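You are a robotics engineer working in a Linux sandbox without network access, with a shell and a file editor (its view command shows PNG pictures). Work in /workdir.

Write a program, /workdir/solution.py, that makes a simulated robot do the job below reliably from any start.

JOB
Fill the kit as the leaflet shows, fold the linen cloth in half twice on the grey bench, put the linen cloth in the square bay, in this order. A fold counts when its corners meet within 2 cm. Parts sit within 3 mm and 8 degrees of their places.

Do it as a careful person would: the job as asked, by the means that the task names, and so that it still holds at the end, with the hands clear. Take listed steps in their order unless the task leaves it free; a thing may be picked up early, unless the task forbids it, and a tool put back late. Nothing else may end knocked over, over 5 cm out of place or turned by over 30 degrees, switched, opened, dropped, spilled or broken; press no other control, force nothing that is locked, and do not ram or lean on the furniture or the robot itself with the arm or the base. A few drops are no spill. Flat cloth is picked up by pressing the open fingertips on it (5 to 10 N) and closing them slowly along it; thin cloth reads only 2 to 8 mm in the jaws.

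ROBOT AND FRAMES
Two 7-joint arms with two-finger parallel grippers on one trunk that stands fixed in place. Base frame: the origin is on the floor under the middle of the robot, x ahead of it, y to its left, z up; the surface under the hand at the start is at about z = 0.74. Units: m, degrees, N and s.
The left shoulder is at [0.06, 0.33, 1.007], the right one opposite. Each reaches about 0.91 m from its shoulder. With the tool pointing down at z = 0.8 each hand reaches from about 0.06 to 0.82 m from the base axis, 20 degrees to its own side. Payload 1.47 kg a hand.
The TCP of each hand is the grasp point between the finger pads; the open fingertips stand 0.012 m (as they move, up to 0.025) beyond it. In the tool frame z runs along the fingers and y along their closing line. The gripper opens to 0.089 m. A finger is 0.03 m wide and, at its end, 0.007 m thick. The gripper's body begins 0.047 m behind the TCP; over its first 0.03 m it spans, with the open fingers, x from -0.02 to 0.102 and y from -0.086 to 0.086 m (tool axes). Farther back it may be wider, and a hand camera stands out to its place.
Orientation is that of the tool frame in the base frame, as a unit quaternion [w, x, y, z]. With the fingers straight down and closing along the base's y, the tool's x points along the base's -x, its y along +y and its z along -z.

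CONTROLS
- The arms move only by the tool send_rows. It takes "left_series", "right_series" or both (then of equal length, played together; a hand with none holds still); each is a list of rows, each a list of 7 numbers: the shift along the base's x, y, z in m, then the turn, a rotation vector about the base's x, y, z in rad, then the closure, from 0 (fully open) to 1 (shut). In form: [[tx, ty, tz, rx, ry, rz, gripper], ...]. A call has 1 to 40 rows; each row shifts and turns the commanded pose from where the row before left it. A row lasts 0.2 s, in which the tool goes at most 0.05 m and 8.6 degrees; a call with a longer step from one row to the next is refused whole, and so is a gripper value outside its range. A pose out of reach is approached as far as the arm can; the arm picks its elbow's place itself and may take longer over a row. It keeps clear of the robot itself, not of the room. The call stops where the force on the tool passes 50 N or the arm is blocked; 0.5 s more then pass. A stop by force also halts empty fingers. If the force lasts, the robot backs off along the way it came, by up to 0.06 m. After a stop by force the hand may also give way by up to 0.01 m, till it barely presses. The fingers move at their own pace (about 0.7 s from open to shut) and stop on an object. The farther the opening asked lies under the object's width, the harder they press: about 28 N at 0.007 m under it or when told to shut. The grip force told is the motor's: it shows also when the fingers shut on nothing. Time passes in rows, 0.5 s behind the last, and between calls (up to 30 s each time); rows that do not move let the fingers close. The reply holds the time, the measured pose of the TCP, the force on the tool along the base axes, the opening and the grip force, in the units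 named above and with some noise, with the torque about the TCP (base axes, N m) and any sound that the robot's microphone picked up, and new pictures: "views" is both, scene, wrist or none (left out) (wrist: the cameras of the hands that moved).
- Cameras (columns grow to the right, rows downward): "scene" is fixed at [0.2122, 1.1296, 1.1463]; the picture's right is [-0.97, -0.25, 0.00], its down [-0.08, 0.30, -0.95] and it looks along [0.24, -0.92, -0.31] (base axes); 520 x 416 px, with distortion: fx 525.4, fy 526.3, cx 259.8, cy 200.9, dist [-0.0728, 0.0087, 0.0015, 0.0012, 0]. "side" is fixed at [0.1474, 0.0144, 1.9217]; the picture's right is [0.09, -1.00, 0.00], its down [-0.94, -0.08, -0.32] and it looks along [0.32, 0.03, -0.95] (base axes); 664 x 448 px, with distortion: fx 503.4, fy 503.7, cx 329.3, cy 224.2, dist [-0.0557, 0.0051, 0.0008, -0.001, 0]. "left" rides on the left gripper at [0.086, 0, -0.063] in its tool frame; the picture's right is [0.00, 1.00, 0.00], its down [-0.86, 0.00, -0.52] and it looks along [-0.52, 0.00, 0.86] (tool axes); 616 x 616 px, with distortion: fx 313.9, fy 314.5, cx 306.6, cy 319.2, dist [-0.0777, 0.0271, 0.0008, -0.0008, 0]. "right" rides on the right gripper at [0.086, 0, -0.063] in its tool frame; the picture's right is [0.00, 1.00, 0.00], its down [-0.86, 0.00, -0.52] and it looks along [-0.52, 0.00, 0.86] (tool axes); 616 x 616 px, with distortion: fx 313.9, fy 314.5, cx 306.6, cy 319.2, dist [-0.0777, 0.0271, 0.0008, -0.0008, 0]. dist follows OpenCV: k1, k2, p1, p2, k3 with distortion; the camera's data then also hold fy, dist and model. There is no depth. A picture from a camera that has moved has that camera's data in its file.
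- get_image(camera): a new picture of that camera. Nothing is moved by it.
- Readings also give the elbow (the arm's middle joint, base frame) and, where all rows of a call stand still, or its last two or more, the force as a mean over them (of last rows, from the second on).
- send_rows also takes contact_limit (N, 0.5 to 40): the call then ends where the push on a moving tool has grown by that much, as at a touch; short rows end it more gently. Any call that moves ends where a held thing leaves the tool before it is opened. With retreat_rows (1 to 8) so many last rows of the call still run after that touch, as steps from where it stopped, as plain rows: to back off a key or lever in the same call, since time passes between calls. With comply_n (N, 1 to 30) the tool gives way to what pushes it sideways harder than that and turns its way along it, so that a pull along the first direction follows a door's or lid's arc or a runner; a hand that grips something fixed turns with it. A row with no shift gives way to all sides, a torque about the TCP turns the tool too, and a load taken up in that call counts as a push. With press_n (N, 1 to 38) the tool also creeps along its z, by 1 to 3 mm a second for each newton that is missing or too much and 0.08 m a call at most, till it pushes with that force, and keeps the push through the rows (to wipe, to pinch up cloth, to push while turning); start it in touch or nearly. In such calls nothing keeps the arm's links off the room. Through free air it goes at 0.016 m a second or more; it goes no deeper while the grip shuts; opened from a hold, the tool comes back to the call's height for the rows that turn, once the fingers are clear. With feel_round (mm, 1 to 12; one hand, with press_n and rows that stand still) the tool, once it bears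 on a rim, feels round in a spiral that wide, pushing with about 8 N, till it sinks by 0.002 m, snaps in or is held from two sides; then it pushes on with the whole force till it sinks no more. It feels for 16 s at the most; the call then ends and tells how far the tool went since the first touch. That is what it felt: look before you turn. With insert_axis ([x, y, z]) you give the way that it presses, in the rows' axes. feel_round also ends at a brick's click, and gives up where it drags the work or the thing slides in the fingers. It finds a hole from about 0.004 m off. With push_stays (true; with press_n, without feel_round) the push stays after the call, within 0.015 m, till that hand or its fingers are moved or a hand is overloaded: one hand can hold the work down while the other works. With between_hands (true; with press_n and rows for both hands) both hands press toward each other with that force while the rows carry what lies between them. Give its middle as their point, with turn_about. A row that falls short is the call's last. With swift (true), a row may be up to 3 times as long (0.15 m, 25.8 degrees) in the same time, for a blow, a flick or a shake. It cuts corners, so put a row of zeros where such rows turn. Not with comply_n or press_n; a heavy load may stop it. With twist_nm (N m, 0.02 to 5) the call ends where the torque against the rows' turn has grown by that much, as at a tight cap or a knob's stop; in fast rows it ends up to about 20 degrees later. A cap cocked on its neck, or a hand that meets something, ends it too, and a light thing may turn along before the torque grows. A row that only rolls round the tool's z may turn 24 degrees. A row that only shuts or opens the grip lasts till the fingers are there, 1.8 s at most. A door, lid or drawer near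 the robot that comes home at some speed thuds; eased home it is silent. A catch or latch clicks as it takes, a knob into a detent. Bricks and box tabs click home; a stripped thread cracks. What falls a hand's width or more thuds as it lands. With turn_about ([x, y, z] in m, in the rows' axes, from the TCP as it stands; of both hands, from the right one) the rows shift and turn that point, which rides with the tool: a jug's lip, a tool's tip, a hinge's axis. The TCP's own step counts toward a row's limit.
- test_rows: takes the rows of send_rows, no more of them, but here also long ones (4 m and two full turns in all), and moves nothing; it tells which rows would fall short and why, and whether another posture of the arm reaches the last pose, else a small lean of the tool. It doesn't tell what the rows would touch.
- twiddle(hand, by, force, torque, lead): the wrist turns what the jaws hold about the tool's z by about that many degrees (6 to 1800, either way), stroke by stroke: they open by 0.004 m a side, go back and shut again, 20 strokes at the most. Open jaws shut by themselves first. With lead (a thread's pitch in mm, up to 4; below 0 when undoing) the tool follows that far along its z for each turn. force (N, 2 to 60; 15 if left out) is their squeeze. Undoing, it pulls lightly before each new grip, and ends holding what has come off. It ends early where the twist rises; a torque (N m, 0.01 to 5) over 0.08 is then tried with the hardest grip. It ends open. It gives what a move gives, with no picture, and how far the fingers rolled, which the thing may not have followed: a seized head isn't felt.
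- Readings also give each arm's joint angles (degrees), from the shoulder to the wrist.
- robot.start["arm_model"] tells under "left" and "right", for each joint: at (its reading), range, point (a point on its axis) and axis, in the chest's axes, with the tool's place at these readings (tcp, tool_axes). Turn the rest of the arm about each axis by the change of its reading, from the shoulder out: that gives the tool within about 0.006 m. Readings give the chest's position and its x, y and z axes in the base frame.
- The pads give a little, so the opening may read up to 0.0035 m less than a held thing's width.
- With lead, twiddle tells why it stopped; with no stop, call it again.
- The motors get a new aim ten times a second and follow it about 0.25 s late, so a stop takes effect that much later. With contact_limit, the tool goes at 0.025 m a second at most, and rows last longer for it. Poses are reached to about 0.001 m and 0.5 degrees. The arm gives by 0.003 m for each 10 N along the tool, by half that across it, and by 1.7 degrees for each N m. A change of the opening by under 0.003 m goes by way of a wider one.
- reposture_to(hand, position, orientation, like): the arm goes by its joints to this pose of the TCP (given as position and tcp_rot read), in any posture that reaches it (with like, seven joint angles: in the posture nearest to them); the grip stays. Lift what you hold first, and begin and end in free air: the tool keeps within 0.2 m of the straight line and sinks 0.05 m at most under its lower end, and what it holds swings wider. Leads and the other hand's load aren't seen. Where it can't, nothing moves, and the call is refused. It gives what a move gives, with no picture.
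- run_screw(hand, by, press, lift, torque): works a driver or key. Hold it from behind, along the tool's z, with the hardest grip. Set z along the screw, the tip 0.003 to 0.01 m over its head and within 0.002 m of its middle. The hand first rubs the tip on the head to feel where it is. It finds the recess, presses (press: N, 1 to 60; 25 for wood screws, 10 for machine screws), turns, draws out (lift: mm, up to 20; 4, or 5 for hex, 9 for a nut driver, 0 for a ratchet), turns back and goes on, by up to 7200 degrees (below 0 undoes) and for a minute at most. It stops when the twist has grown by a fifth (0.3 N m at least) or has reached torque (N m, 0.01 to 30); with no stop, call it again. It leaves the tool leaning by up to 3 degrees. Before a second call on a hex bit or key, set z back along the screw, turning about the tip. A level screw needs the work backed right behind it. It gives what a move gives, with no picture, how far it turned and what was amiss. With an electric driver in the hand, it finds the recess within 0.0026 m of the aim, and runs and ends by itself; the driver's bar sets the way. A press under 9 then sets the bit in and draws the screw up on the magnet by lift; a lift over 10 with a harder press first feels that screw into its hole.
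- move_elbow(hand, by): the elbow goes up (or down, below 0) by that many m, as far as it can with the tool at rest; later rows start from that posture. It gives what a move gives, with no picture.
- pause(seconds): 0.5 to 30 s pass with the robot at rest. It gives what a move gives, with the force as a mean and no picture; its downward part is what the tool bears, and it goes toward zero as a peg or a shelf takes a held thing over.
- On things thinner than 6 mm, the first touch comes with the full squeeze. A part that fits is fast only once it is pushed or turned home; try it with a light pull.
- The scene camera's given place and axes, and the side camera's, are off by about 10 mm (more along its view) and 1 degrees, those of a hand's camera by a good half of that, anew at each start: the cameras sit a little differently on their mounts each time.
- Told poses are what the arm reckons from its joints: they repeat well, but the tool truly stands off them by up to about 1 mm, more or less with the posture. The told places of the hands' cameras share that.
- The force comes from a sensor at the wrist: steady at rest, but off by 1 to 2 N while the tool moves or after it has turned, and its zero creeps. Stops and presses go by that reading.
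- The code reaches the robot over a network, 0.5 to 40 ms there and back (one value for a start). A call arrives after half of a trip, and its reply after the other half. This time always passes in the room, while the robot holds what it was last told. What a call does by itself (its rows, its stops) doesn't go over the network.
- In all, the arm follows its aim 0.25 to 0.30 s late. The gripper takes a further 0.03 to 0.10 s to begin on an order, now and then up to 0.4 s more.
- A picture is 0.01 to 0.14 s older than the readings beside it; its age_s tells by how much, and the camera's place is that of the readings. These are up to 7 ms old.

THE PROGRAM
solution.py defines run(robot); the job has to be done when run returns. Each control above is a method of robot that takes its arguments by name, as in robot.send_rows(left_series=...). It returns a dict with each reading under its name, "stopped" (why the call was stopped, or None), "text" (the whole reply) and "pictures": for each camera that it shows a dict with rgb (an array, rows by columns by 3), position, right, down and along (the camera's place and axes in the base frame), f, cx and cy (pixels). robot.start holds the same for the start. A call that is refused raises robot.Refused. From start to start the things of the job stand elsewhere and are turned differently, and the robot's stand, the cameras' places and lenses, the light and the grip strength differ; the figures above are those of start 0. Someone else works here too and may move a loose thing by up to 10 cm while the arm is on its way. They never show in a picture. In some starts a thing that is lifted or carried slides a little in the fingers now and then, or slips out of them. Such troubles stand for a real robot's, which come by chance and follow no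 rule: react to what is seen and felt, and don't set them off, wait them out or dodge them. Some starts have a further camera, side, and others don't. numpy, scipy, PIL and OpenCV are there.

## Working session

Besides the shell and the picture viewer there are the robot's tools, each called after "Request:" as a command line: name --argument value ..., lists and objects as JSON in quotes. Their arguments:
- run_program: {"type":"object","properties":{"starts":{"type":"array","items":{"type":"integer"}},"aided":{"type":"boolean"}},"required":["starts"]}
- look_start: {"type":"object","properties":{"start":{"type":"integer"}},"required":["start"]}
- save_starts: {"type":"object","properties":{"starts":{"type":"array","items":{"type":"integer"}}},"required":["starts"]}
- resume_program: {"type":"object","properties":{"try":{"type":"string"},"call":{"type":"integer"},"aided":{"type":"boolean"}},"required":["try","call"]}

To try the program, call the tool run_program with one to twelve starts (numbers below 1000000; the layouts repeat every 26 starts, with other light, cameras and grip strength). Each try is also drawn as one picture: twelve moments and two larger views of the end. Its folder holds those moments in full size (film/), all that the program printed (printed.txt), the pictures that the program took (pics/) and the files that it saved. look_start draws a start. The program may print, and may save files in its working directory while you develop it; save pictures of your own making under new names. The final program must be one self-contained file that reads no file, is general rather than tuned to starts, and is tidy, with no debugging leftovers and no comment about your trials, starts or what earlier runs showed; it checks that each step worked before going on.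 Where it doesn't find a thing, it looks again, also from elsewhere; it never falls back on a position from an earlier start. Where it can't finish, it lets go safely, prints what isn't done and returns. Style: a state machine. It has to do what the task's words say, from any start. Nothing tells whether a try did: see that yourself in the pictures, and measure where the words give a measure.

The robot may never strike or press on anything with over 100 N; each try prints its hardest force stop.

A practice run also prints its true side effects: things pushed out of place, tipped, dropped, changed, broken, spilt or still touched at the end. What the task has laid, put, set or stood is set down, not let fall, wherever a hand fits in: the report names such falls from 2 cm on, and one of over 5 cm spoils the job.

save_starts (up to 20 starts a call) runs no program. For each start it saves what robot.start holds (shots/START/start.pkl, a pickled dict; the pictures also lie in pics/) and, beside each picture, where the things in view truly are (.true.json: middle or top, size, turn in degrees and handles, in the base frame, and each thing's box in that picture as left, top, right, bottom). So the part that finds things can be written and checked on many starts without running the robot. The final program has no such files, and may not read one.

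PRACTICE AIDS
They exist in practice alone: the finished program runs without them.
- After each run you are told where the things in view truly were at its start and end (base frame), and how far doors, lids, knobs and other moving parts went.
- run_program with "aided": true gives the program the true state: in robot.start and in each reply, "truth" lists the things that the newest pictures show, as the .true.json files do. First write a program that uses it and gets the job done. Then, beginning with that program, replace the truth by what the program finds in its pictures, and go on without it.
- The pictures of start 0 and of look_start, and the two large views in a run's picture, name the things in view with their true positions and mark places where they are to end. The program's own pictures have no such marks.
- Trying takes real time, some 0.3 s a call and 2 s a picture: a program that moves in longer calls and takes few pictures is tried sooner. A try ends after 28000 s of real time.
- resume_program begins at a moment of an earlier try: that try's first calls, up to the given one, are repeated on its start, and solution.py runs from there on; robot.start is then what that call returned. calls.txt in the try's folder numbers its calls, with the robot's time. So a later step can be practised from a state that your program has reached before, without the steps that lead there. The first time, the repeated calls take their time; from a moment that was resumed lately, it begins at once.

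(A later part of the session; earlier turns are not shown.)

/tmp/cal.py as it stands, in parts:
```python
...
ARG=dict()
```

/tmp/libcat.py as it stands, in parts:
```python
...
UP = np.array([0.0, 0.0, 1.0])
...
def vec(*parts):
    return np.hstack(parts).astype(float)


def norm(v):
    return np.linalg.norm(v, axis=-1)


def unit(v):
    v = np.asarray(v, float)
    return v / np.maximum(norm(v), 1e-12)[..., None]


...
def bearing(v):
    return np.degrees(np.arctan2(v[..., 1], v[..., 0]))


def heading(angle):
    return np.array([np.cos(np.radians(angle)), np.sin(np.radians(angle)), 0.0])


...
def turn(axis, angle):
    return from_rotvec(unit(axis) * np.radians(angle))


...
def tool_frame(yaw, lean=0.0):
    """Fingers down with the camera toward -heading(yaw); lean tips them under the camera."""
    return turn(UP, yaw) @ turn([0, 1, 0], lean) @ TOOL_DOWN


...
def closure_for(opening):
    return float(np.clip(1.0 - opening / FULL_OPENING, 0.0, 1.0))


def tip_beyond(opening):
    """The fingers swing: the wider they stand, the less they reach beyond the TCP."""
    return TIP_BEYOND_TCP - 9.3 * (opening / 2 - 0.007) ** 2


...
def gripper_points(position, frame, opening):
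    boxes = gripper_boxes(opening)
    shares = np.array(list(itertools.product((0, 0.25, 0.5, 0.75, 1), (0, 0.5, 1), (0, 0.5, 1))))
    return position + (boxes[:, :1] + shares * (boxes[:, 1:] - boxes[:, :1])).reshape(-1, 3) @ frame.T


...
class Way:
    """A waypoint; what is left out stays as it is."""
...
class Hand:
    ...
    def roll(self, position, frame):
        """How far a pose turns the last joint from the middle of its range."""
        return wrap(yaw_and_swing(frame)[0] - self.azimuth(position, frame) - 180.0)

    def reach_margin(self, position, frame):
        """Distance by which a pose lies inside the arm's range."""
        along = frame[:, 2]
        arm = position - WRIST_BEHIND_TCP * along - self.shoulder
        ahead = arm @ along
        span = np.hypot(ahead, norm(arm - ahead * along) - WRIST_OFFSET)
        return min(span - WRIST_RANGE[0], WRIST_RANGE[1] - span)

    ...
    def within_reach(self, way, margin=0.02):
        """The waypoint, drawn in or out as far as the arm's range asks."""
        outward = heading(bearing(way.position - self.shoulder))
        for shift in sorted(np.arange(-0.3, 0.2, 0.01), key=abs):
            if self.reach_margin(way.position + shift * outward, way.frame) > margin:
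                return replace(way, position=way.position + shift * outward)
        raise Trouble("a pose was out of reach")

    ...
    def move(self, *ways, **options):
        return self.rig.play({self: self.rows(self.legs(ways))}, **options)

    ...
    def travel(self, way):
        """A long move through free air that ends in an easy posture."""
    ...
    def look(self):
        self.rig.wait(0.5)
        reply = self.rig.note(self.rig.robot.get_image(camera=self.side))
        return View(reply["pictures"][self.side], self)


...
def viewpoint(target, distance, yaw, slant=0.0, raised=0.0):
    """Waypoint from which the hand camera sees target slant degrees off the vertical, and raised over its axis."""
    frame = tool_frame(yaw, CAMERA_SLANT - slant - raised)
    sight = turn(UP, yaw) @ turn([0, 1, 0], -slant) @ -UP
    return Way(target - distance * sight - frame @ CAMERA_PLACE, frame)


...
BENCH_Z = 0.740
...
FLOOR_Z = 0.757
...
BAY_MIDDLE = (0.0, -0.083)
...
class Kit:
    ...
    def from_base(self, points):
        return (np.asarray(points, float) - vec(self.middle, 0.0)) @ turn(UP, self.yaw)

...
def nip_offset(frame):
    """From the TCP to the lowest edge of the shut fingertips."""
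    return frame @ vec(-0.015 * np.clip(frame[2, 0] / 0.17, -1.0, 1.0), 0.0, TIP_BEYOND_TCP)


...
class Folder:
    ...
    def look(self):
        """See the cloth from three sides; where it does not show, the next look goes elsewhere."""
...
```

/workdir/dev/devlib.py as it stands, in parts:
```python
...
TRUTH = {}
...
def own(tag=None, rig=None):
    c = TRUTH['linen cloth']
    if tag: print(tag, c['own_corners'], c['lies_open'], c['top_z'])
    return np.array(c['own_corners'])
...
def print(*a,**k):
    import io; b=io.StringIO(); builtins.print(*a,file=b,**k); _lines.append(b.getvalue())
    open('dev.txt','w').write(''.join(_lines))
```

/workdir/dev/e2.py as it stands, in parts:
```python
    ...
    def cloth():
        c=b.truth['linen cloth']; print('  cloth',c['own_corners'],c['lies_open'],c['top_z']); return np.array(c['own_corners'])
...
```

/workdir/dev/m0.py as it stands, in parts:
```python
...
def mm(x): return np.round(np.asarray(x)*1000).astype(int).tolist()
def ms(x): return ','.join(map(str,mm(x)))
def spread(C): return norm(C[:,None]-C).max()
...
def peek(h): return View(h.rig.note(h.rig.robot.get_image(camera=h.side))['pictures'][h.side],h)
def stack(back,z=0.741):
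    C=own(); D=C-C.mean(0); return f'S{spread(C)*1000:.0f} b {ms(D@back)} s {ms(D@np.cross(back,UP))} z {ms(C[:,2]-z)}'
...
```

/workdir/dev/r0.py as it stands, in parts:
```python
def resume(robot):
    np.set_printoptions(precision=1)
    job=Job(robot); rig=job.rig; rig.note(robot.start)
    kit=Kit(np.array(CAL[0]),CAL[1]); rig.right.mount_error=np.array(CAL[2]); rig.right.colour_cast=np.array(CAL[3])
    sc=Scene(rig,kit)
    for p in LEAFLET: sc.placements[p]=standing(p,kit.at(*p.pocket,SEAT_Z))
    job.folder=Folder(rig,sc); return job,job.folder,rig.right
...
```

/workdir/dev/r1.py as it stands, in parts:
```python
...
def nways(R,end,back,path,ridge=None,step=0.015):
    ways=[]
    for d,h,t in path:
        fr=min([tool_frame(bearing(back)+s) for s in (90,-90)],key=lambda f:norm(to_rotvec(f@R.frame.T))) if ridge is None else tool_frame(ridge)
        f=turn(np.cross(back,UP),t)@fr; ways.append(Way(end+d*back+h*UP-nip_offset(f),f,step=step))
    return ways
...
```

Request:
resume_program --try "075_start9" --call 126 --aided true

```text
start 9: the program ran to its end; ended at 314 s after 32 calls; force stops 0; side effects: none; picture: runs/089_start9/film.png
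truly, at the start (base frame, m): green gel jar middle [0.651, 0.492, 0.754], turned 44.0 degrees; blue gel jar middle [0.413, 0.466, 0.754], turned -13.0 degrees; pink gel jar middle [0.481, 0.483, 0.754], turned -7.0 degrees; purple gel jar middle [0.57, 0.443, 0.754], turned -101.0 degrees; beige gel jar middle [0.49, 0.396, 0.766], turned 14.0 degrees; ring mould middle [0.457, 0.261, 0.763], turned -83.0 degrees; mixing beaker middle [0.661, 0.248, 0.772], turned 88.0 degrees; gloss bottle middle [0.402, 0.246, 0.779], turned 158.0 degrees; yellow tint bottle middle [0.717, 0.451, 0.775], turned 44.0 degrees; red tint bottle middle [0.743, 0.387, 0.787], turned -98.0 degrees; small resin bottle middle [0.529, 0.298, 0.799], turned -138.0 degrees; linen cloth middle [0.578, -0.391, 0.759], its own corners [[0.606, -0.505, 0.741], [0.592, -0.412, 0.741], [0.563, -0.293, 0.741], [0.476, -0.424, 0.741]], 26% lying open; grey bench top [0.785, 0.155, 0.74], turned -90.0 degrees; square bay top [0.562, -0.056, 0.757], turned -90.0 degrees; class kit middle [0.562, 0.027, 0.762], turned -90.0 degrees; kit board middle [0.68, 0.125, 0.75], turned -90.0 degrees
truly, at the end (base frame, m): green gel jar middle [0.651, 0.492, 0.754], turned 44.0 degrees; blue gel jar middle [0.413, 0.466, 0.754], turned -13.0 degrees; pink gel jar middle [0.481, 0.483, 0.754], turned -7.0 degrees; purple gel jar middle [0.57, 0.443, 0.754], turned -101.0 degrees; beige gel jar middle [0.49, 0.396, 0.766], turned 14.0 degrees; ring mould middle [0.457, 0.261, 0.763], turned -83.0 degrees; mixing beaker middle [0.661, 0.248, 0.772], turned 88.0 degrees; gloss bottle middle [0.402, 0.246, 0.779], turned 158.0 degrees; yellow tint bottle middle [0.717, 0.451, 0.775], turned 44.0 degrees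; red tint bottle middle [0.743, 0.387, 0.787], turned -98.0 degrees; small resin bottle middle [0.529, 0.298, 0.799], turned -138.0 degrees; linen cloth middle [0.534, -0.251, 0.748], its own corners [[0.485, -0.391, 0.742], [0.487, -0.39, 0.743], [0.456, -0.132, 0.777], [0.457, -0.128, 0.777]], 48% lying open; grey bench top [0.785, 0.155, 0.74], turned -90.0 degrees; square bay top [0.562, -0.056, 0.757], turned -90.0 degrees; class kit middle [0.562, 0.027, 0.762], turned -90.0 degrees; kit board middle [0.68, 0.125, 0.75], turned -90.0 degrees
```

```bash
cd /workdir && ./exn 1 3: 3 500
```

```text
runs/089_start9/
  a1.00 275x276 f0.96 skew -10 true 2 err 7,7,6,16
   c1.1 b-180 180,0,30>180,0,30 0,0,0>0,0,0 jaw 2.0 2.0
[[-78, -418, 1], [-76, -417, 2], [-107, -159, 36], [-106, -155, 36]]
10:29:55
```

View /workdir/v/a.png

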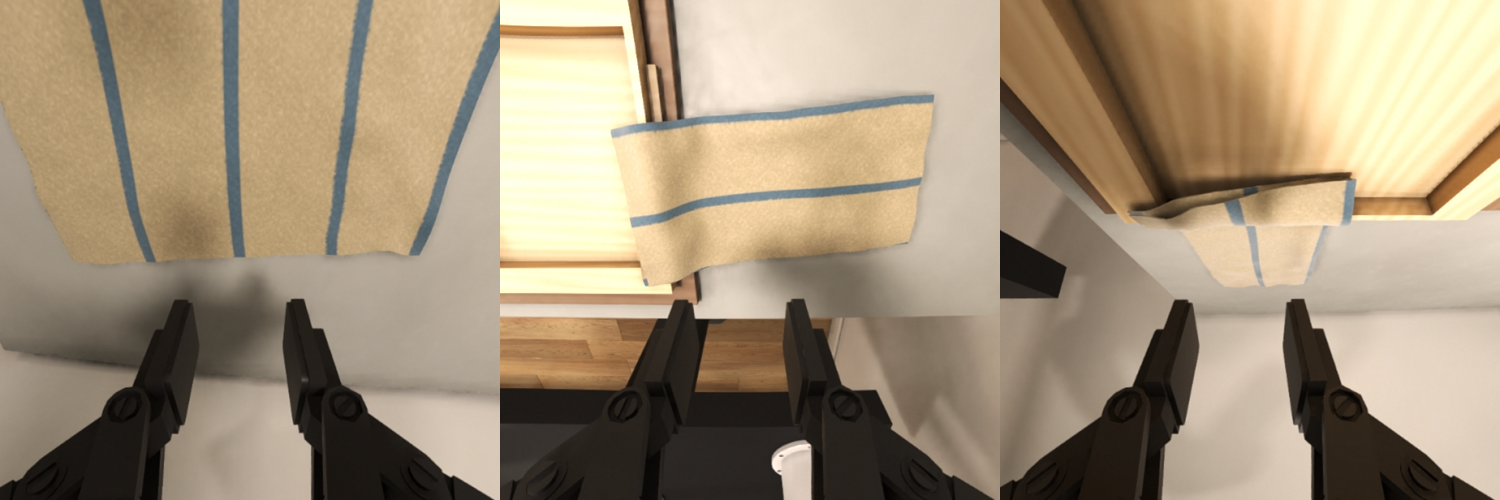

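```bash
cd /workdir && tail -1 runs/089_start9/calls.txt; cat > dev/r9.py <<'F'
def show(tag,R,u,v,o):
    peek(R); C=own()-o; print(f'  {tag} {R.opening*1000:.1f} al',ms(C@u),'ac',ms(C@v),'z',ms(own()[:,2]-0.741),'top',mm(TRUTH['linen cloth']['top_z']-0.74),f'S{spread(C)*1000:.0f}')
def pad_pose(P,fr,o):
    return P-fr@vec(0,-np.sign(fr[2,1])*o/2,tip_beyond(o))
def rimturn(F,R,tilt0=45,op=0.03,depth=0.008,side=0.066,tilt=20,high=0.11,short=0.016,low=0.012,back=0.0,mid=0.0,wide=0.04):
    R.move(Way(R.position+0.06*UP)); peek(R); C=own(); o=np.argsort(C[:,1]); A,B=C[o[2:]].mean(0),C[o[:2]].mean(0); u=unit((B-A)*(1,1,0)); v=np.cross(UP,u); O=vec(B[:2],BENCH_Z)
    show('flat',R,u,v,O); E=A+side*v
    f0=min([tool_frame(bearing(u)+s) for s in (90,-90)],key=lambda f:abs(R.roll(E,f))); fr=turn(np.cross(u,UP),tilt0)@f0
    at=pad_pose(vec((E+depth*u)[:2],BENCH_Z+0.025),fr,op)
    R.travel(Way(at-0.025*u+0.1*UP,fr))
    R.move(Way(at-0.02*u+0.02*UP,closure=closure_for(op),step=0.02),Way(at-0.018*u,step=0.01),Way(at,step=0.005),Way(rows=2)); show('at',R,u,v,O)
    R.move(Way(closure=1.0,rows=8),Way(rows=3)); show('shut',R,u,v,O)
    nip=R.position+nip_offset(R.frame); H=O-0.133*u+side*v; r0=(H-nip)@u; a0=np.degrees(np.arctan2(nip[2]-BENCH_Z,r0)); r0=norm(H-nip); ways=[]
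    for a in (40,65,90,115,140,165,180):
        s=(a-a0)/(180-a0); r=r0+(0.133-short-r0)*s
        p=H+(-r*np.cos(np.radians(a))+mid*np.sin(np.radians(a)))*u+(high*np.sin(np.radians(a))+low*s*s)*UP
        if a==165: p=p+back*u
        f=turn(np.cross(u,UP),tilt0*(1-s)-tilt*s)@f0; ways.append(Way(p-nip_offset(f),f,step=0.01))
    R.move(*ways[:3],Way(rows=2)); show('high',R,u,v,O)
    R.move(*ways[3:],Way(rows=2)); show('down',R,u,v,O)
    R.move(Way(R.position+(wide/2-0.003)*R.frame[:,1]*np.sign(R.frame[2,1]),closure=closure_for(wide),rows=6),Way(rows=2)); show('open',R,u,v,O)
    R.move(Way(R.position-0.03*R.frame[:,2],step=0.006),Way(R.position-0.03*R.frame[:,2]+0.05*UP,step=0.01))
    R.move(R.within_reach(viewpoint(H+0.07*u,0.2,-180,10,12))); R.move(Way(closure=0.0),Way(rows=2)); show('free',R,u,v,O)
@guarded
def run(robot):
    job,F,R=resume(robot); print(ARG); rimturn(F,R,**ARG)
F
./rs 075_start9 dev/r9.py "ARG=dict()"
```

```text
158 314.0 s get_image
```

Request:
resume_program --try "089_start9" --call 158 --aided true

```text
start 9: the program ran to its end; ended at 351 s after 18 calls; force stops 0; side effects: none; picture: runs/090_start9/film.png
truly, at the start (base frame, m): green gel jar middle [0.651, 0.492, 0.754], turned 44.0 degrees; blue gel jar middle [0.413, 0.466, 0.754], turned -13.0 degrees; pink gel jar middle [0.481, 0.483, 0.754], turned -7.0 degrees; purple gel jar middle [0.57, 0.443, 0.754], turned -101.0 degrees; beige gel jar middle [0.49, 0.396, 0.766], turned 14.0 degrees; ring mould middle [0.457, 0.261, 0.763], turned -83.0 degrees; mixing beaker middle [0.661, 0.248, 0.772], turned 88.0 degrees; gloss bottle middle [0.402, 0.246, 0.779], turned 158.0 degrees; yellow tint bottle middle [0.717, 0.451, 0.775], turned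 44.0 degrees; red tint bottle middle [0.743, 0.387, 0.787], turned -98.0 degrees; small resin bottle middle [0.529, 0.298, 0.799], turned -138.0 degrees; linen cloth middle [0.578, -0.391, 0.759], its own corners [[0.606, -0.505, 0.741], [0.592, -0.412, 0.741], [0.563, -0.293, 0.741], [0.476, -0.424, 0.741]], 26% lying open; grey bench top [0.785, 0.155, 0.74], turned -90.0 degrees; square bay top [0.562, -0.056, 0.757], turned -90.0 degrees; class kit middle [0.562, 0.027, 0.762], turned -90.0 degrees; kit board middle [0.68, 0.125, 0.75], turned -90.0 degrees
truly, at the end (base frame, m): green gel jar middle [0.651, 0.492, 0.754], turned 44.0 degrees; blue gel jar middle [0.413, 0.466, 0.754], turned -13.0 degrees; pink gel jar middle [0.481, 0.483, 0.754], turned -7.0 degrees; purple gel jar middle [0.57, 0.443, 0.754], turned -101.0 degrees; beige gel jar middle [0.49, 0.396, 0.766], turned 14.0 degrees; ring mould middle [0.457, 0.261, 0.763], turned -83.0 degrees; mixing beaker middle [0.661, 0.248, 0.772], turned 88.0 degrees; gloss bottle middle [0.402, 0.246, 0.779], turned 158.0 degrees; yellow tint bottle middle [0.717, 0.451, 0.775], turned 44.0 degrees; red tint bottle middle [0.743, 0.387, 0.787], turned -98.0 degrees; small resin bottle middle [0.529, 0.298, 0.799], turned -138.0 degrees; linen cloth middle [0.54, -0.318, 0.743], its own corners [[0.485, -0.39, 0.741], [0.487, -0.389, 0.742], [0.484, -0.393, 0.743], [0.486, -0.389, 0.755]], 26% lying open; square bay top [0.562, -0.056, 0.757], turned -90.0 degrees; class kit middle [0.562, 0.027, 0.762], turned -90.0 degrees
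```

```bash
cd /workdir && ./exn 1 2: 3 450
```

```text
runs/090_start9/
{}
  flat 39.6 al 0,0,-260,-264 ac -1,1,-1,1 z 1,2,36,36 top 41 S267
  at 30.0 al 0,0,-257,-261 ac -1,1,0,1 z 1,2,38,38 top 42 S264
  shut 2.0 al 0,0,-254,-258 ac -1,1,2,4 z 1,2,42,43 top 48 S262
  high 2.0 al 0,1,-150,-155 ac -1,1,5,11 z 1,2,116,121 top 123 S197
  down 2.0 al -2,-1,-1,-4 ac -1,1,-1,5 z 1,2,15,24 top 31 S24
  open 40.0 al -2,-1,1,-3 ac -1,1,-1,2 z 1,2,9,18 top 26 S17
  free 88.8 al -1,-1,2,-1 ac -1,1,-2,0 z 0,1,2,14 top 16 S14
10:34:30
```

View /workdir/v/a.png

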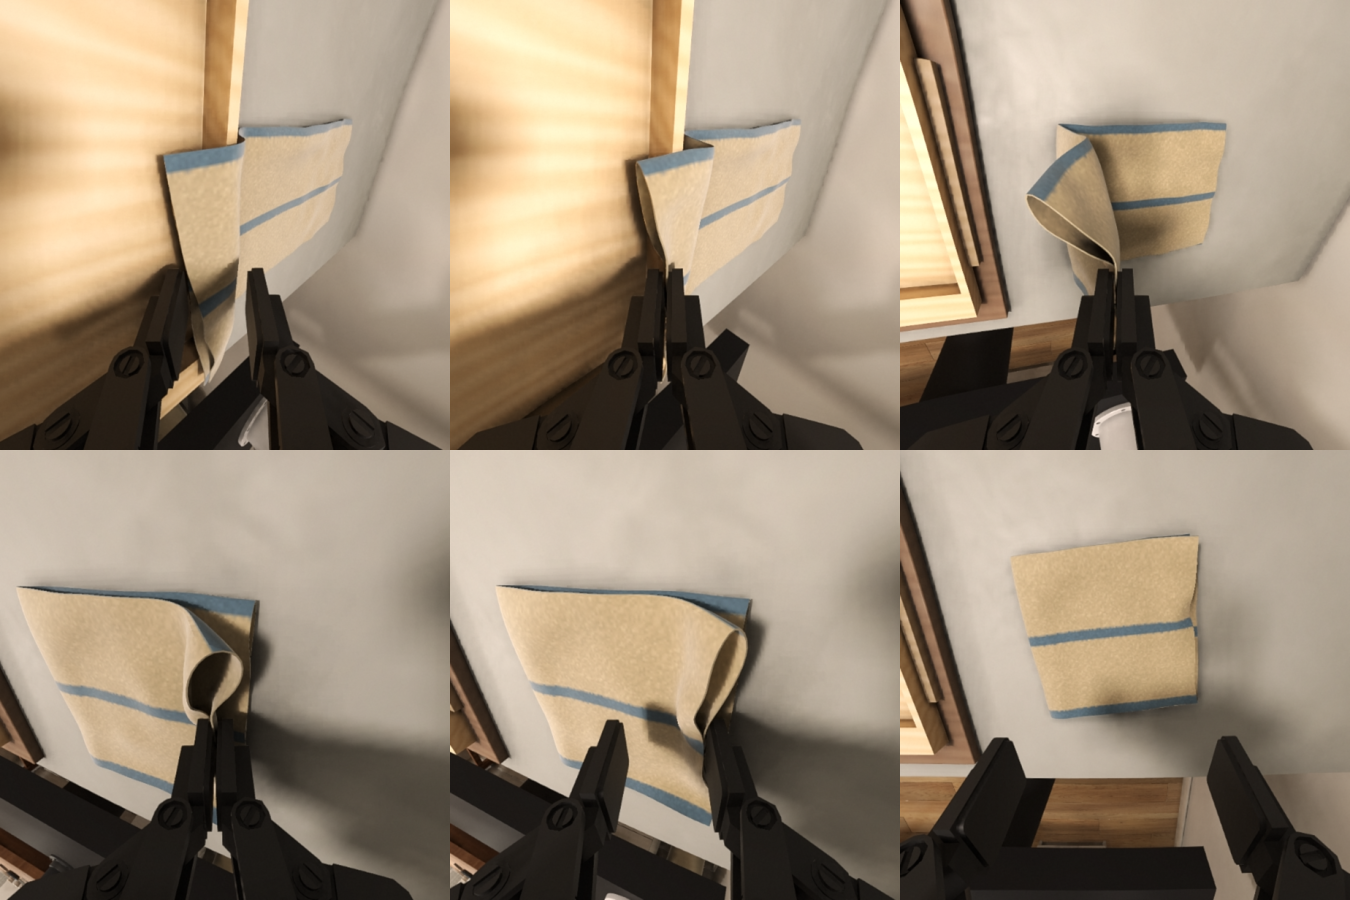

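```bash
cd /workdir && tail -1 runs/090_start9/calls.txt; cat > dev/r5.py <<'F'
def show(tag,R,back,z=0.741):
    peek(R); print(f'  {tag} {R.opening*1000:.1f}',stack(back,z),'top',mm(TRUTH['linen cloth']['top_z']-0.74))
def pad_pose(P,fr,o):
    return P-fr@vec(0,-np.sign(fr[2,1])*o/2,tip_beyond(o))
def regrip(F,R,tilt=40,op=0.03,depth=0.002,side=0.0,hold=0.0,rise=0.0,ahead=0.0,rows=10,drag=0.05,end_tilt=15,stop=0.066):
    b=F.box; back=b.back; m=F.cloth.map
    loc=(m.outline-b.middle)@np.array([back,b.across]).T
    near=(abs(loc[:,1]-side)<0.015)&(loc[:,0]<0); front=b.middle+np.median(loc[near,0])*back+side*b.across
    fr=turn(np.cross(back,UP),tilt)@min([tool_frame(bearing(back)+s) for s in (90,-90)],key=lambda f:abs(R.roll(front,f)))
    P=front+depth*back+(0.0005+0.0075*np.sin(np.radians(tilt)))*UP
    at=pad_pose(P,fr,op)
    R.travel(Way(at-0.01*back+0.12*UP,fr))
    R.move(Way(at-0.008*back+0.02*UP,closure=closure_for(op),step=0.02),Way(at-0.008*back,step=0.01),Way(at,step=0.004),Way(rows=2)); show('at',R,back)
    R.move(Way(at+rise*UP+ahead*back,closure=closure_for(hold),rows=rows),Way(rows=3)); show('shut',R,back)
    k=F.kit; bk=heading(k.yaw-90); end=k.at(*BAY_MIDDLE,FLOOR_Z)-stop*bk
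    nip=R.position+nip_offset(R.frame)
    R.move(Way(R.position+(BENCH_Z+drag-nip[2])*UP-0.025*back,step=0.005)); show('up',R,back)
    w=nways(R,end,bk,[(0.14,BENCH_Z+drag-FLOOR_Z,30),(0.05,BENCH_Z+drag-FLOOR_Z-0.005,end_tilt),(0.0,0.012,end_tilt)],step=0.01)
    R.move(*w); show('down',R,back,FLOOR_Z)
    p=w[-1].position-0.04*w[-1].frame[:,2]
    R.move(Way(closure=closure_for(0.016),rows=4),Way(rows=2),Way(p,step=0.006),Way(p+0.05*UP))
    R.move(R.within_reach(viewpoint(k.at(*BAY_MIDDLE,FLOOR_Z),0.22,-180,10,12))); R.move(Way(closure=0.0),Way(rows=2)); show('bay',R,back,FLOOR_Z)
    print(mm(k.from_base(own())[:,:2]-BAY_MIDDLE))
@guarded
def run(robot):
    job,F,R=resume(robot); F.back=heading(-90); F.last_seen=F.kit.at(0,-0.35,BENCH_Z); F.look(); print(ARG); regrip(F,R,**ARG)
F
./rs 075_start9 dev/r5.py "ARG=dict()"
```

```text
176 351.3 s get_image
```

Request:
resume_program --try "090_start9" --call 176 --aided true

```text
start 9: the program ran to its end; ended at 390 s after 18 calls; force stops 0; side effects: none; picture: runs/091_start9/film.png
truly, at the start (base frame, m): green gel jar middle [0.651, 0.492, 0.754], turned 44.0 degrees; blue gel jar middle [0.413, 0.466, 0.754], turned -13.0 degrees; pink gel jar middle [0.481, 0.483, 0.754], turned -7.0 degrees; purple gel jar middle [0.57, 0.443, 0.754], turned -101.0 degrees; beige gel jar middle [0.49, 0.396, 0.766], turned 14.0 degrees; ring mould middle [0.457, 0.261, 0.763], turned -83.0 degrees; mixing beaker middle [0.661, 0.248, 0.772], turned 88.0 degrees; gloss bottle middle [0.402, 0.246, 0.779], turned 158.0 degrees; yellow tint bottle middle [0.717, 0.451, 0.775], turned 44.0 degrees; red tint bottle middle [0.743, 0.387, 0.787], turned -98.0 degrees; small resin bottle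 middle [0.529, 0.298, 0.799], turned -138.0 degrees; linen cloth middle [0.578, -0.391, 0.759], its own corners [[0.606, -0.505, 0.741], [0.592, -0.412, 0.741], [0.563, -0.293, 0.741], [0.476, -0.424, 0.741]], 26% lying open; grey bench top [0.785, 0.155, 0.74], turned -90.0 degrees; square bay top [0.562, -0.056, 0.757], turned -90.0 degrees; class kit middle [0.562, 0.027, 0.762], turned -90.0 degrees; kit board middle [0.68, 0.125, 0.75], turned -90.0 degrees
truly, at the end (base frame, m): green gel jar middle [0.651, 0.492, 0.754], turned 44.0 degrees; blue gel jar middle [0.413, 0.466, 0.754], turned -13.0 degrees; pink gel jar middle [0.481, 0.483, 0.754], turned -7.0 degrees; purple gel jar middle [0.57, 0.443, 0.754], turned -101.0 degrees; beige gel jar middle [0.49, 0.396, 0.766], turned 14.0 degrees; ring mould middle [0.457, 0.261, 0.763], turned -83.0 degrees; mixing beaker middle [0.661, 0.248, 0.772], turned 88.0 degrees; gloss bottle middle [0.402, 0.246, 0.779], turned 158.0 degrees; yellow tint bottle middle [0.717, 0.451, 0.775], turned 44.0 degrees; red tint bottle middle [0.743, 0.387, 0.787], turned -98.0 degrees; small resin bottle middle [0.529, 0.298, 0.799], turned -138.0 degrees; linen cloth middle [0.57, -0.122, 0.763], its own corners [[0.513, -0.179, 0.743], [0.515, -0.178, 0.745], [0.512, -0.182, 0.745], [0.512, -0.184, 0.756]], 24% lying open; square bay top [0.562, -0.056, 0.757], turned -90.0 degrees; class kit middle [0.562, 0.027, 0.762], turned -90.0 degrees; kit board middle [0.68, 0.125, 0.75], turned -90.0 degrees; class kit leaflet middle [0.844, 0.125, 0.885], turned -90.0 degrees
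```

```bash
cd /workdir && ./exn 1 2: 3 450
```

```text
runs/091_start9/
  a0.26 142x140 f0.96 PACKET S14 b 0,-1,3,-1 s 0,-2,2,-1 z 0,1,2,14
{}
  at 29.6 S14 b 0,-1,3,-1 s 0,-2,2,-1 z 0,1,2,14 top 16
  shut 0.4 S13 b -1,-1,3,-1 s 1,-2,2,-1 z 0,1,2,13 top 18
  up 0.4 S13 b -1,-1,2,0 s 1,-1,2,-1 z 0,1,2,13 top 50
  ! 389.8 ['stopped in row 22 (right hand): the held thing left the tool; the commanded pose is now the measured one']
,-0.35,BENCH_Z); F.look(); print(ARG); regrip(F,R,**ARG)
                                                                                                             ~~~~~~^^^^^^^^^^^
  File "solution.py", line 2393, in regrip
    R.move(*w); show('down',R,back,FLOOR_Z)
    ~~~~~~^^^^
  File "solution.py", line 283, in move
    return self.rig.play({self: self.rows(self.legs(ways))}, **options)
           ~~~~~~~~~~~~~^^^^^^^^^^^^^^^^^^^^^^^^^^^^^^^^^^^^^^^^^^^^^^^
  File "solution.py", line 364, in play
    raise Trouble(reply["stopped"] or "a pose was out of reach")
<run_path>.Trouble: stopped in row 22 (right hand): the held thing left the tool; the commanded pose is now the measured one

10:39:06
```

View /workdir/v/a.png

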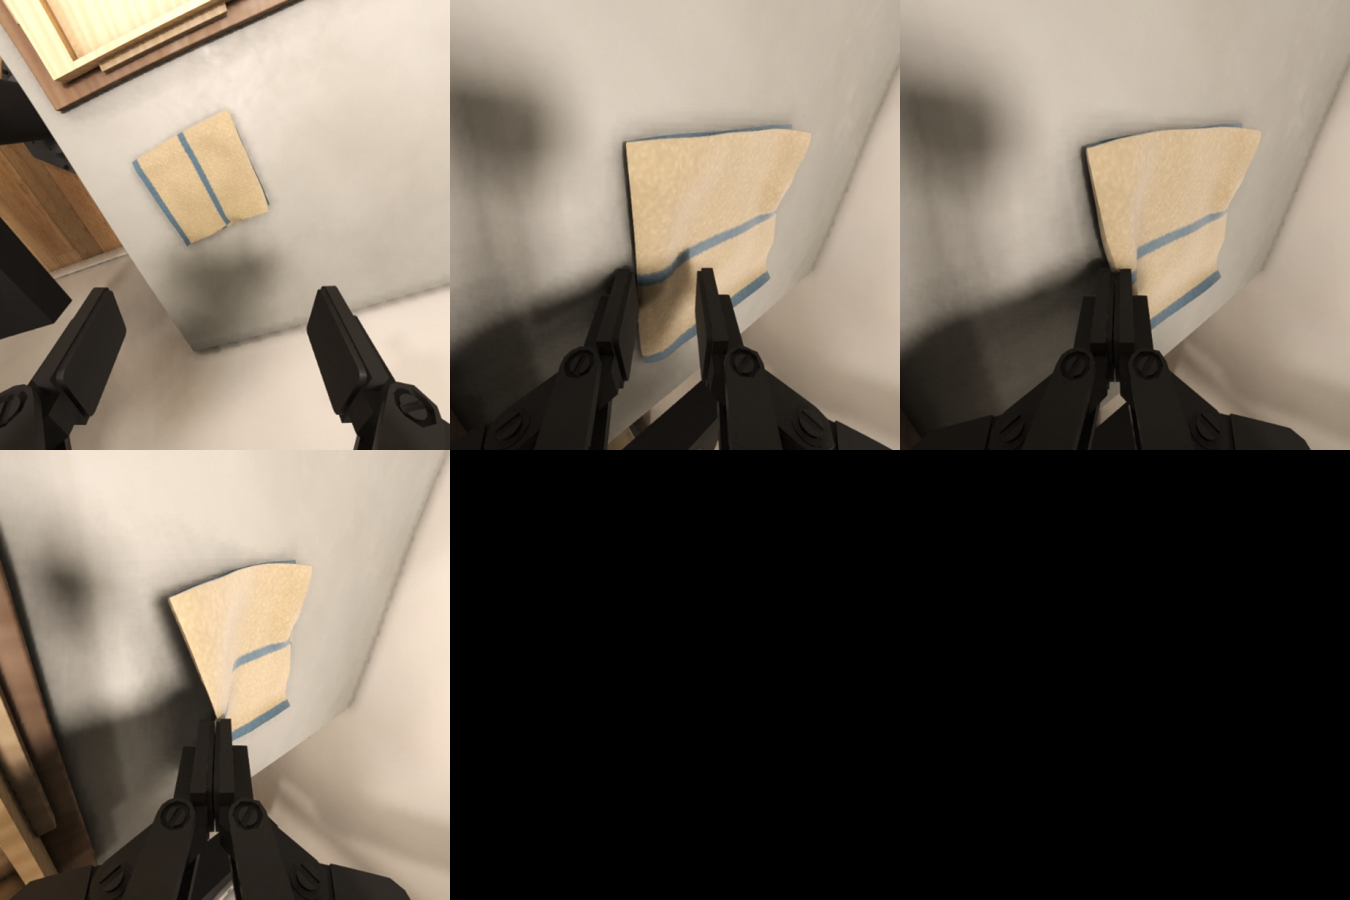

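```bash
cd /workdir && python3 - <<'F'
s=open('dev/r5.py').read()
s=s.replace("stop=0.066):","stop=0.066,scoop=((0.004,0.008),(0.016,0.008)),fix=1.0):")
s=s.replace("    R.move(Way(at+rise*UP+ahead*back,closure=closure_for(hold),rows=rows),Way(rows=3))","""    R.move(*[Way(at+a*back+h*UP,step=0.002) for a,h in scoop],Way(rows=2)); show('scooped',R,back)
    at=R.position; shut=pad_pose(P+scoop[-1][0]*back+scoop[-1][1]*UP,fr,0.002)
    R.move(Way(at+fix*(shut-at),closure=closure_for(hold),rows=rows),Way(rows=3))""")
open('dev/r5.py','w').write(s)
F
./rs 075_start9 dev/r5.py "ARG=dict(tilt=45,op=0.035)"
```

```text
(no output)
```

Request:
resume_program --try "090_start9" --call 176 --aided true

```text
start 9: the program ran to its end; ended at 391 s after 25 calls; force stops 0; side effects: none; picture: runs/092_start9/film.png
truly, at the start (base frame, m): green gel jar middle [0.651, 0.492, 0.754], turned 44.0 degrees; blue gel jar middle [0.413, 0.466, 0.754], turned -13.0 degrees; pink gel jar middle [0.481, 0.483, 0.754], turned -7.0 degrees; purple gel jar middle [0.57, 0.443, 0.754], turned -101.0 degrees; beige gel jar middle [0.49, 0.396, 0.766], turned 14.0 degrees; ring mould middle [0.457, 0.261, 0.763], turned -83.0 degrees; mixing beaker middle [0.661, 0.248, 0.772], turned 88.0 degrees; gloss bottle middle [0.402, 0.246, 0.779], turned 158.0 degrees; yellow tint bottle middle [0.717, 0.451, 0.775], turned 44.0 degrees; red tint bottle middle [0.743, 0.387, 0.787], turned -98.0 degrees; small resin bottle middle [0.529, 0.298, 0.799], turned -138.0 degrees; linen cloth middle [0.578, -0.391, 0.759], its own corners [[0.606, -0.505, 0.741], [0.592, -0.412, 0.741], [0.563, -0.293, 0.741], [0.476, -0.424, 0.741]], 26% lying open; grey bench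 top [0.785, 0.155, 0.74], turned -90.0 degrees; square bay top [0.562, -0.056, 0.757], turned -90.0 degrees; class kit middle [0.562, 0.027, 0.762], turned -90.0 degrees; kit board middle [0.68, 0.125, 0.75], turned -90.0 degrees
truly, at the end (base frame, m): green gel jar middle [0.651, 0.492, 0.754], turned 44.0 degrees; blue gel jar middle [0.413, 0.466, 0.754], turned -13.0 degrees; pink gel jar middle [0.481, 0.483, 0.754], turned -7.0 degrees; purple gel jar middle [0.57, 0.443, 0.754], turned -101.0 degrees; beige gel jar middle [0.49, 0.396, 0.766], turned 14.0 degrees; ring mould middle [0.457, 0.261, 0.763], turned -83.0 degrees; mixing beaker middle [0.661, 0.248, 0.772], turned 88.0 degrees; gloss bottle middle [0.402, 0.246, 0.779], turned 158.0 degrees; yellow tint bottle middle [0.717, 0.451, 0.775], turned 44.0 degrees; red tint bottle middle [0.743, 0.387, 0.787], turned -98.0 degrees; small resin bottle middle [0.529, 0.298, 0.799], turned -138.0 degrees; linen cloth middle [0.563, -0.056, 0.76], its own corners [[0.501, -0.133, 0.759], [0.503, -0.134, 0.76], [0.505, -0.119, 0.762], [0.504, -0.105, 0.771]], 28% lying open; square bay top [0.562, -0.055, 0.757], turned -90.0 degrees; class kit middle [0.562, 0.028, 0.762], turned -90.0 degrees; kit board middle [0.68, 0.125, 0.75], turned -90.0 degrees; class kit leaflet middle [0.844, 0.125, 0.885], turned -90.0 degrees
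```

```bash
cd /workdir && ./exn 1 3: 3 450
```

```text
runs/092_start9/
  a0.26 142x139 f0.96 PACKET S14 b 0,-1,3,-1 s 0,-2,2,-1 z 0,1,2,14
{'tilt': 45, 'op': 0.035}
  at 34.8 S14 b 0,-1,3,-1 s 0,-2,2,-1 z 0,1,2,14 top 16
  scooped 34.8 S14 b 0,-1,3,-1 s 0,-2,2,-1 z 0,1,2,14 top 25
  shut 1.6 S14 b 0,0,3,-4 s 0,-2,2,0 z 0,1,2,13 top 25
  up 1.6 S20 b 4,4,4,-12 s 0,-2,0,1 z 1,2,2,13 top 54
  down 1.6 S32 b 10,11,-3,-18 s 4,2,-2,-4 z 2,3,5,14 top 36
  bay 88.8 S31 b 10,11,-4,-18 s 3,2,-2,-3 z 2,3,5,14 top 36
[[-62, -77], [-60, -78], [-58, -63], [-59, -49]]
10:43:45
```

View /workdir/v/a.png

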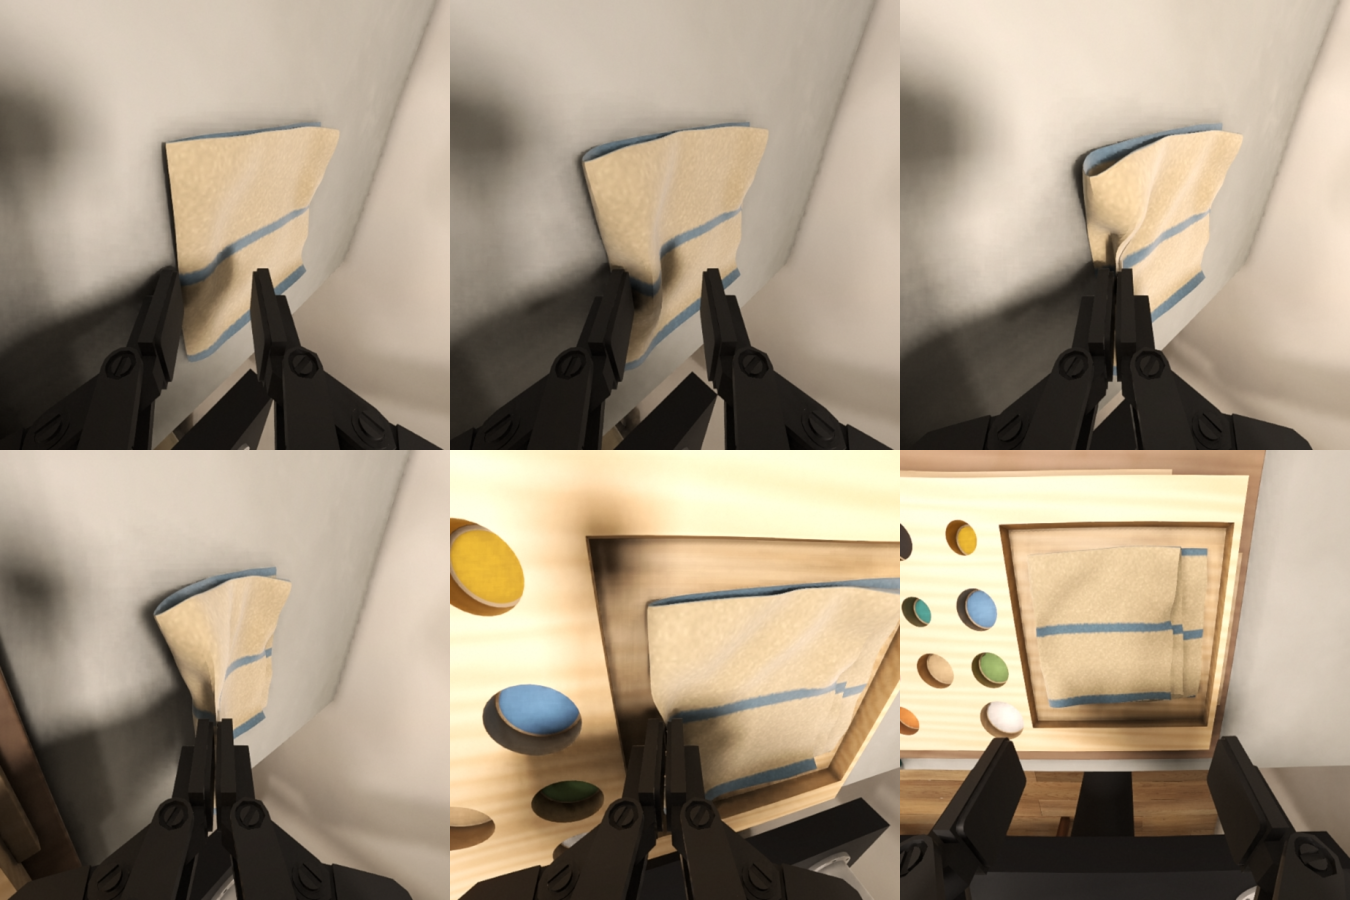

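```bash
cd /workdir && cat > dev/r10.py <<'F'
@guarded
def run(robot):
    job,F,R=resume(robot); peek(R); K=np.array(TRUTH['linen cloth']['corners']); print(K); o=np.argsort(K[:,1])[2:]; M,O=sorted(K[o],key=lambda p:p[0]); C=own().mean(0)
    for P,yaw,sl in ((M,0,72),(O,-180,68),(C,-25,70),((M+O)/2,-90,65)):
        w=viewpoint(vec(P[:2],0.745),0.12,yaw,sl,25); print(R.reach_margin(w.position,w.frame),gripper_points(w.position,w.frame,0.088)[:,2].min())
        try: R.travel(Way(w.position+0.1*UP,w.frame)); R.move(w); R.look(); R.move(Way(w.position+0.1*UP))
        except Trouble as t: print(t)
F
./rs 075_start9 dev/r10.py "ARG=0"; cat > /tmp/a.py <<'F'
from off import *
for sl,r in ((72,25),(68,25),(65,25),(65,15),(60,10),(70,40)):
  for d in (0.12,0.15,0.18):
    w=viewpoint(vec(0.5,-0.25,0.745),d,0,sl,r); print(sl,r,d,round(gripper_points(w.position,w.frame,0.088)[:,2].min(),3))
F
./py /tmp/a.py
```

```text
72 25 0.12 0.763
72 25 0.15 0.772
72 25 0.18 0.781
68 25 0.12 0.771
68 25 0.15 0.782
68 25 0.18 0.793
65 25 0.12 0.777
65 25 0.15 0.79
65 25 0.18 0.802
65 15 0.12 0.779
65 15 0.15 0.791
65 15 0.18 0.804
60 10 0.12 0.79
60 10 0.15 0.805
60 10 0.18 0.82
70 40 0.12 0.766
70 40 0.15 0.776
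70 40 0.18 0.786
```

```bash
cd /workdir && ls && wc -l src/*.py dev/*.py && cat mk.sh rs exn st py
```

```text
__pycache__
crop.py
cshow
dev
ex
exn
last.sh
layouts.pkl
mk.sh
mont.py
off.py
pics
py
qx
qy
rs
runs
sh
sheet.py
shots
show
solution.py
src
src_bak_0850
st
start0
stats.py
v
    88 src/a_base.py
   279 src/b_motion.py
   107 src/c_camera.py
   231 src/d_kit.py
   241 src/e_parts.py
   158 src/f_plan.py
   174 src/g_filler.py
   205 src/h_cloth.py
   488 src/i_folder.py
   225 src/z_job.py
    21 dev/a1.py
     2 dev/arm.py
    57 dev/cl0.py
    17 dev/cl1.py
    38 dev/devlib.py
    26 dev/e1.py
    14 dev/e10.py
    27 dev/e2.py
    16 dev/e3.py
    30 dev/e4.py
    15 dev/e5.py
    15 dev/e6.py
    28 dev/e7.py
    22 dev/e8.py
    18 dev/e9.py
    16 dev/f1.py
    19 dev/f2.py
    45 dev/g0.py
    10 dev/g1.py
     7 dev/g2.py
    12 dev/g3.py
    17 dev/g4.py
    12 dev/g5.py
     8 dev/g6.py
    15 dev/g7.py
    14 dev/g8.py
    10 dev/g9.py
    23 dev/h0.py
   135 dev/i0.py
    14 dev/i1.py
     4 dev/i2.py
    16 dev/j0.py
    11 dev/j1.py
    40 dev/j2.py
    43 dev/k1.py
    39 dev/k2.py
    93 dev/k3.py
    26 dev/kin.py
    49 dev/lib0.py
    73 dev/m0.py
     8 dev/m1.py
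    23 dev/n1.py
    24 dev/r0.py
    41 dev/r1.py
     7 dev/r10.py
     7 dev/r2.py
    10 dev/r3.py
    24 dev/r4.py
    28 dev/r5.py
    42 dev/r6.py
    22 dev/r7.py
    21 dev/r8.py
    26 dev/r9.py
    35 dev/s1.py
    20 dev/s2.py
    24 dev/t_col.py
    35 dev/t_parts.py
    26 dev/t_plan.py
  3716 total
#!/bin/bash
cd /workdir; cat src/*.py dev/devlib.py "$@" > solution.py; python3 -m py_compile solution.py && date
#!/bin/bash
# rs run script [python line] : build for a resume
cd /workdir; grep CAL runs/$1/dev.txt | sed 's/CAL /CAL=/' > /tmp/cal.py; echo "$3" >> /tmp/cal.py; ./mk.sh dev/m0.py dev/r0.py dev/r1.py /tmp/cal.py $2 >/dev/null
#!/bin/bash
# exn n [slice] [cols] [width]: dev.txt and views of the newest n runs
cd /workdir; R=$(ls -dt runs/*/ | head -$1 | tac); for r in $R; do echo $r; grep -v "^  ! [0-9.]* \['hardest" $r/dev.txt | cut -c1-200; done; date +%T
cat > /tmp/sh.py <<F
from off import *
V=[v for r in """$R""".split() for v in views('/workdir/'+r+'log.pkl')[${2:-:}]]
save('a',[v.rgb for v in V],${3:-4},${4:-340})
F
./py /tmp/sh.py
#!/bin/bash
# st runprefix : dev.txt of all starts of a run, repeats dropped
cd /workdir; for r in $(ls -d runs/$1* | sort -t t -k3 -n); do echo "== ${r#runs/}"; grep -v -e ^CAL $r/dev.txt | sed "s/, 'hardest press[^']*'//; /^  ! [0-9.]* \['hardest/d; s/ out of reach, approached as far as the arm can//" | awk '{k=$0; gsub(/[0-9.]/,"",k); if (k ~ /ecover|ECOVER|!/ && ++n[k]>2) next; print}' | cut -c1-${W:-170} | ${G:-cat}; done; date
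#!/bin/bash
cd /workdir; PYTHONPATH=$PYTHONPATH:/workdir python3 "$@"
```

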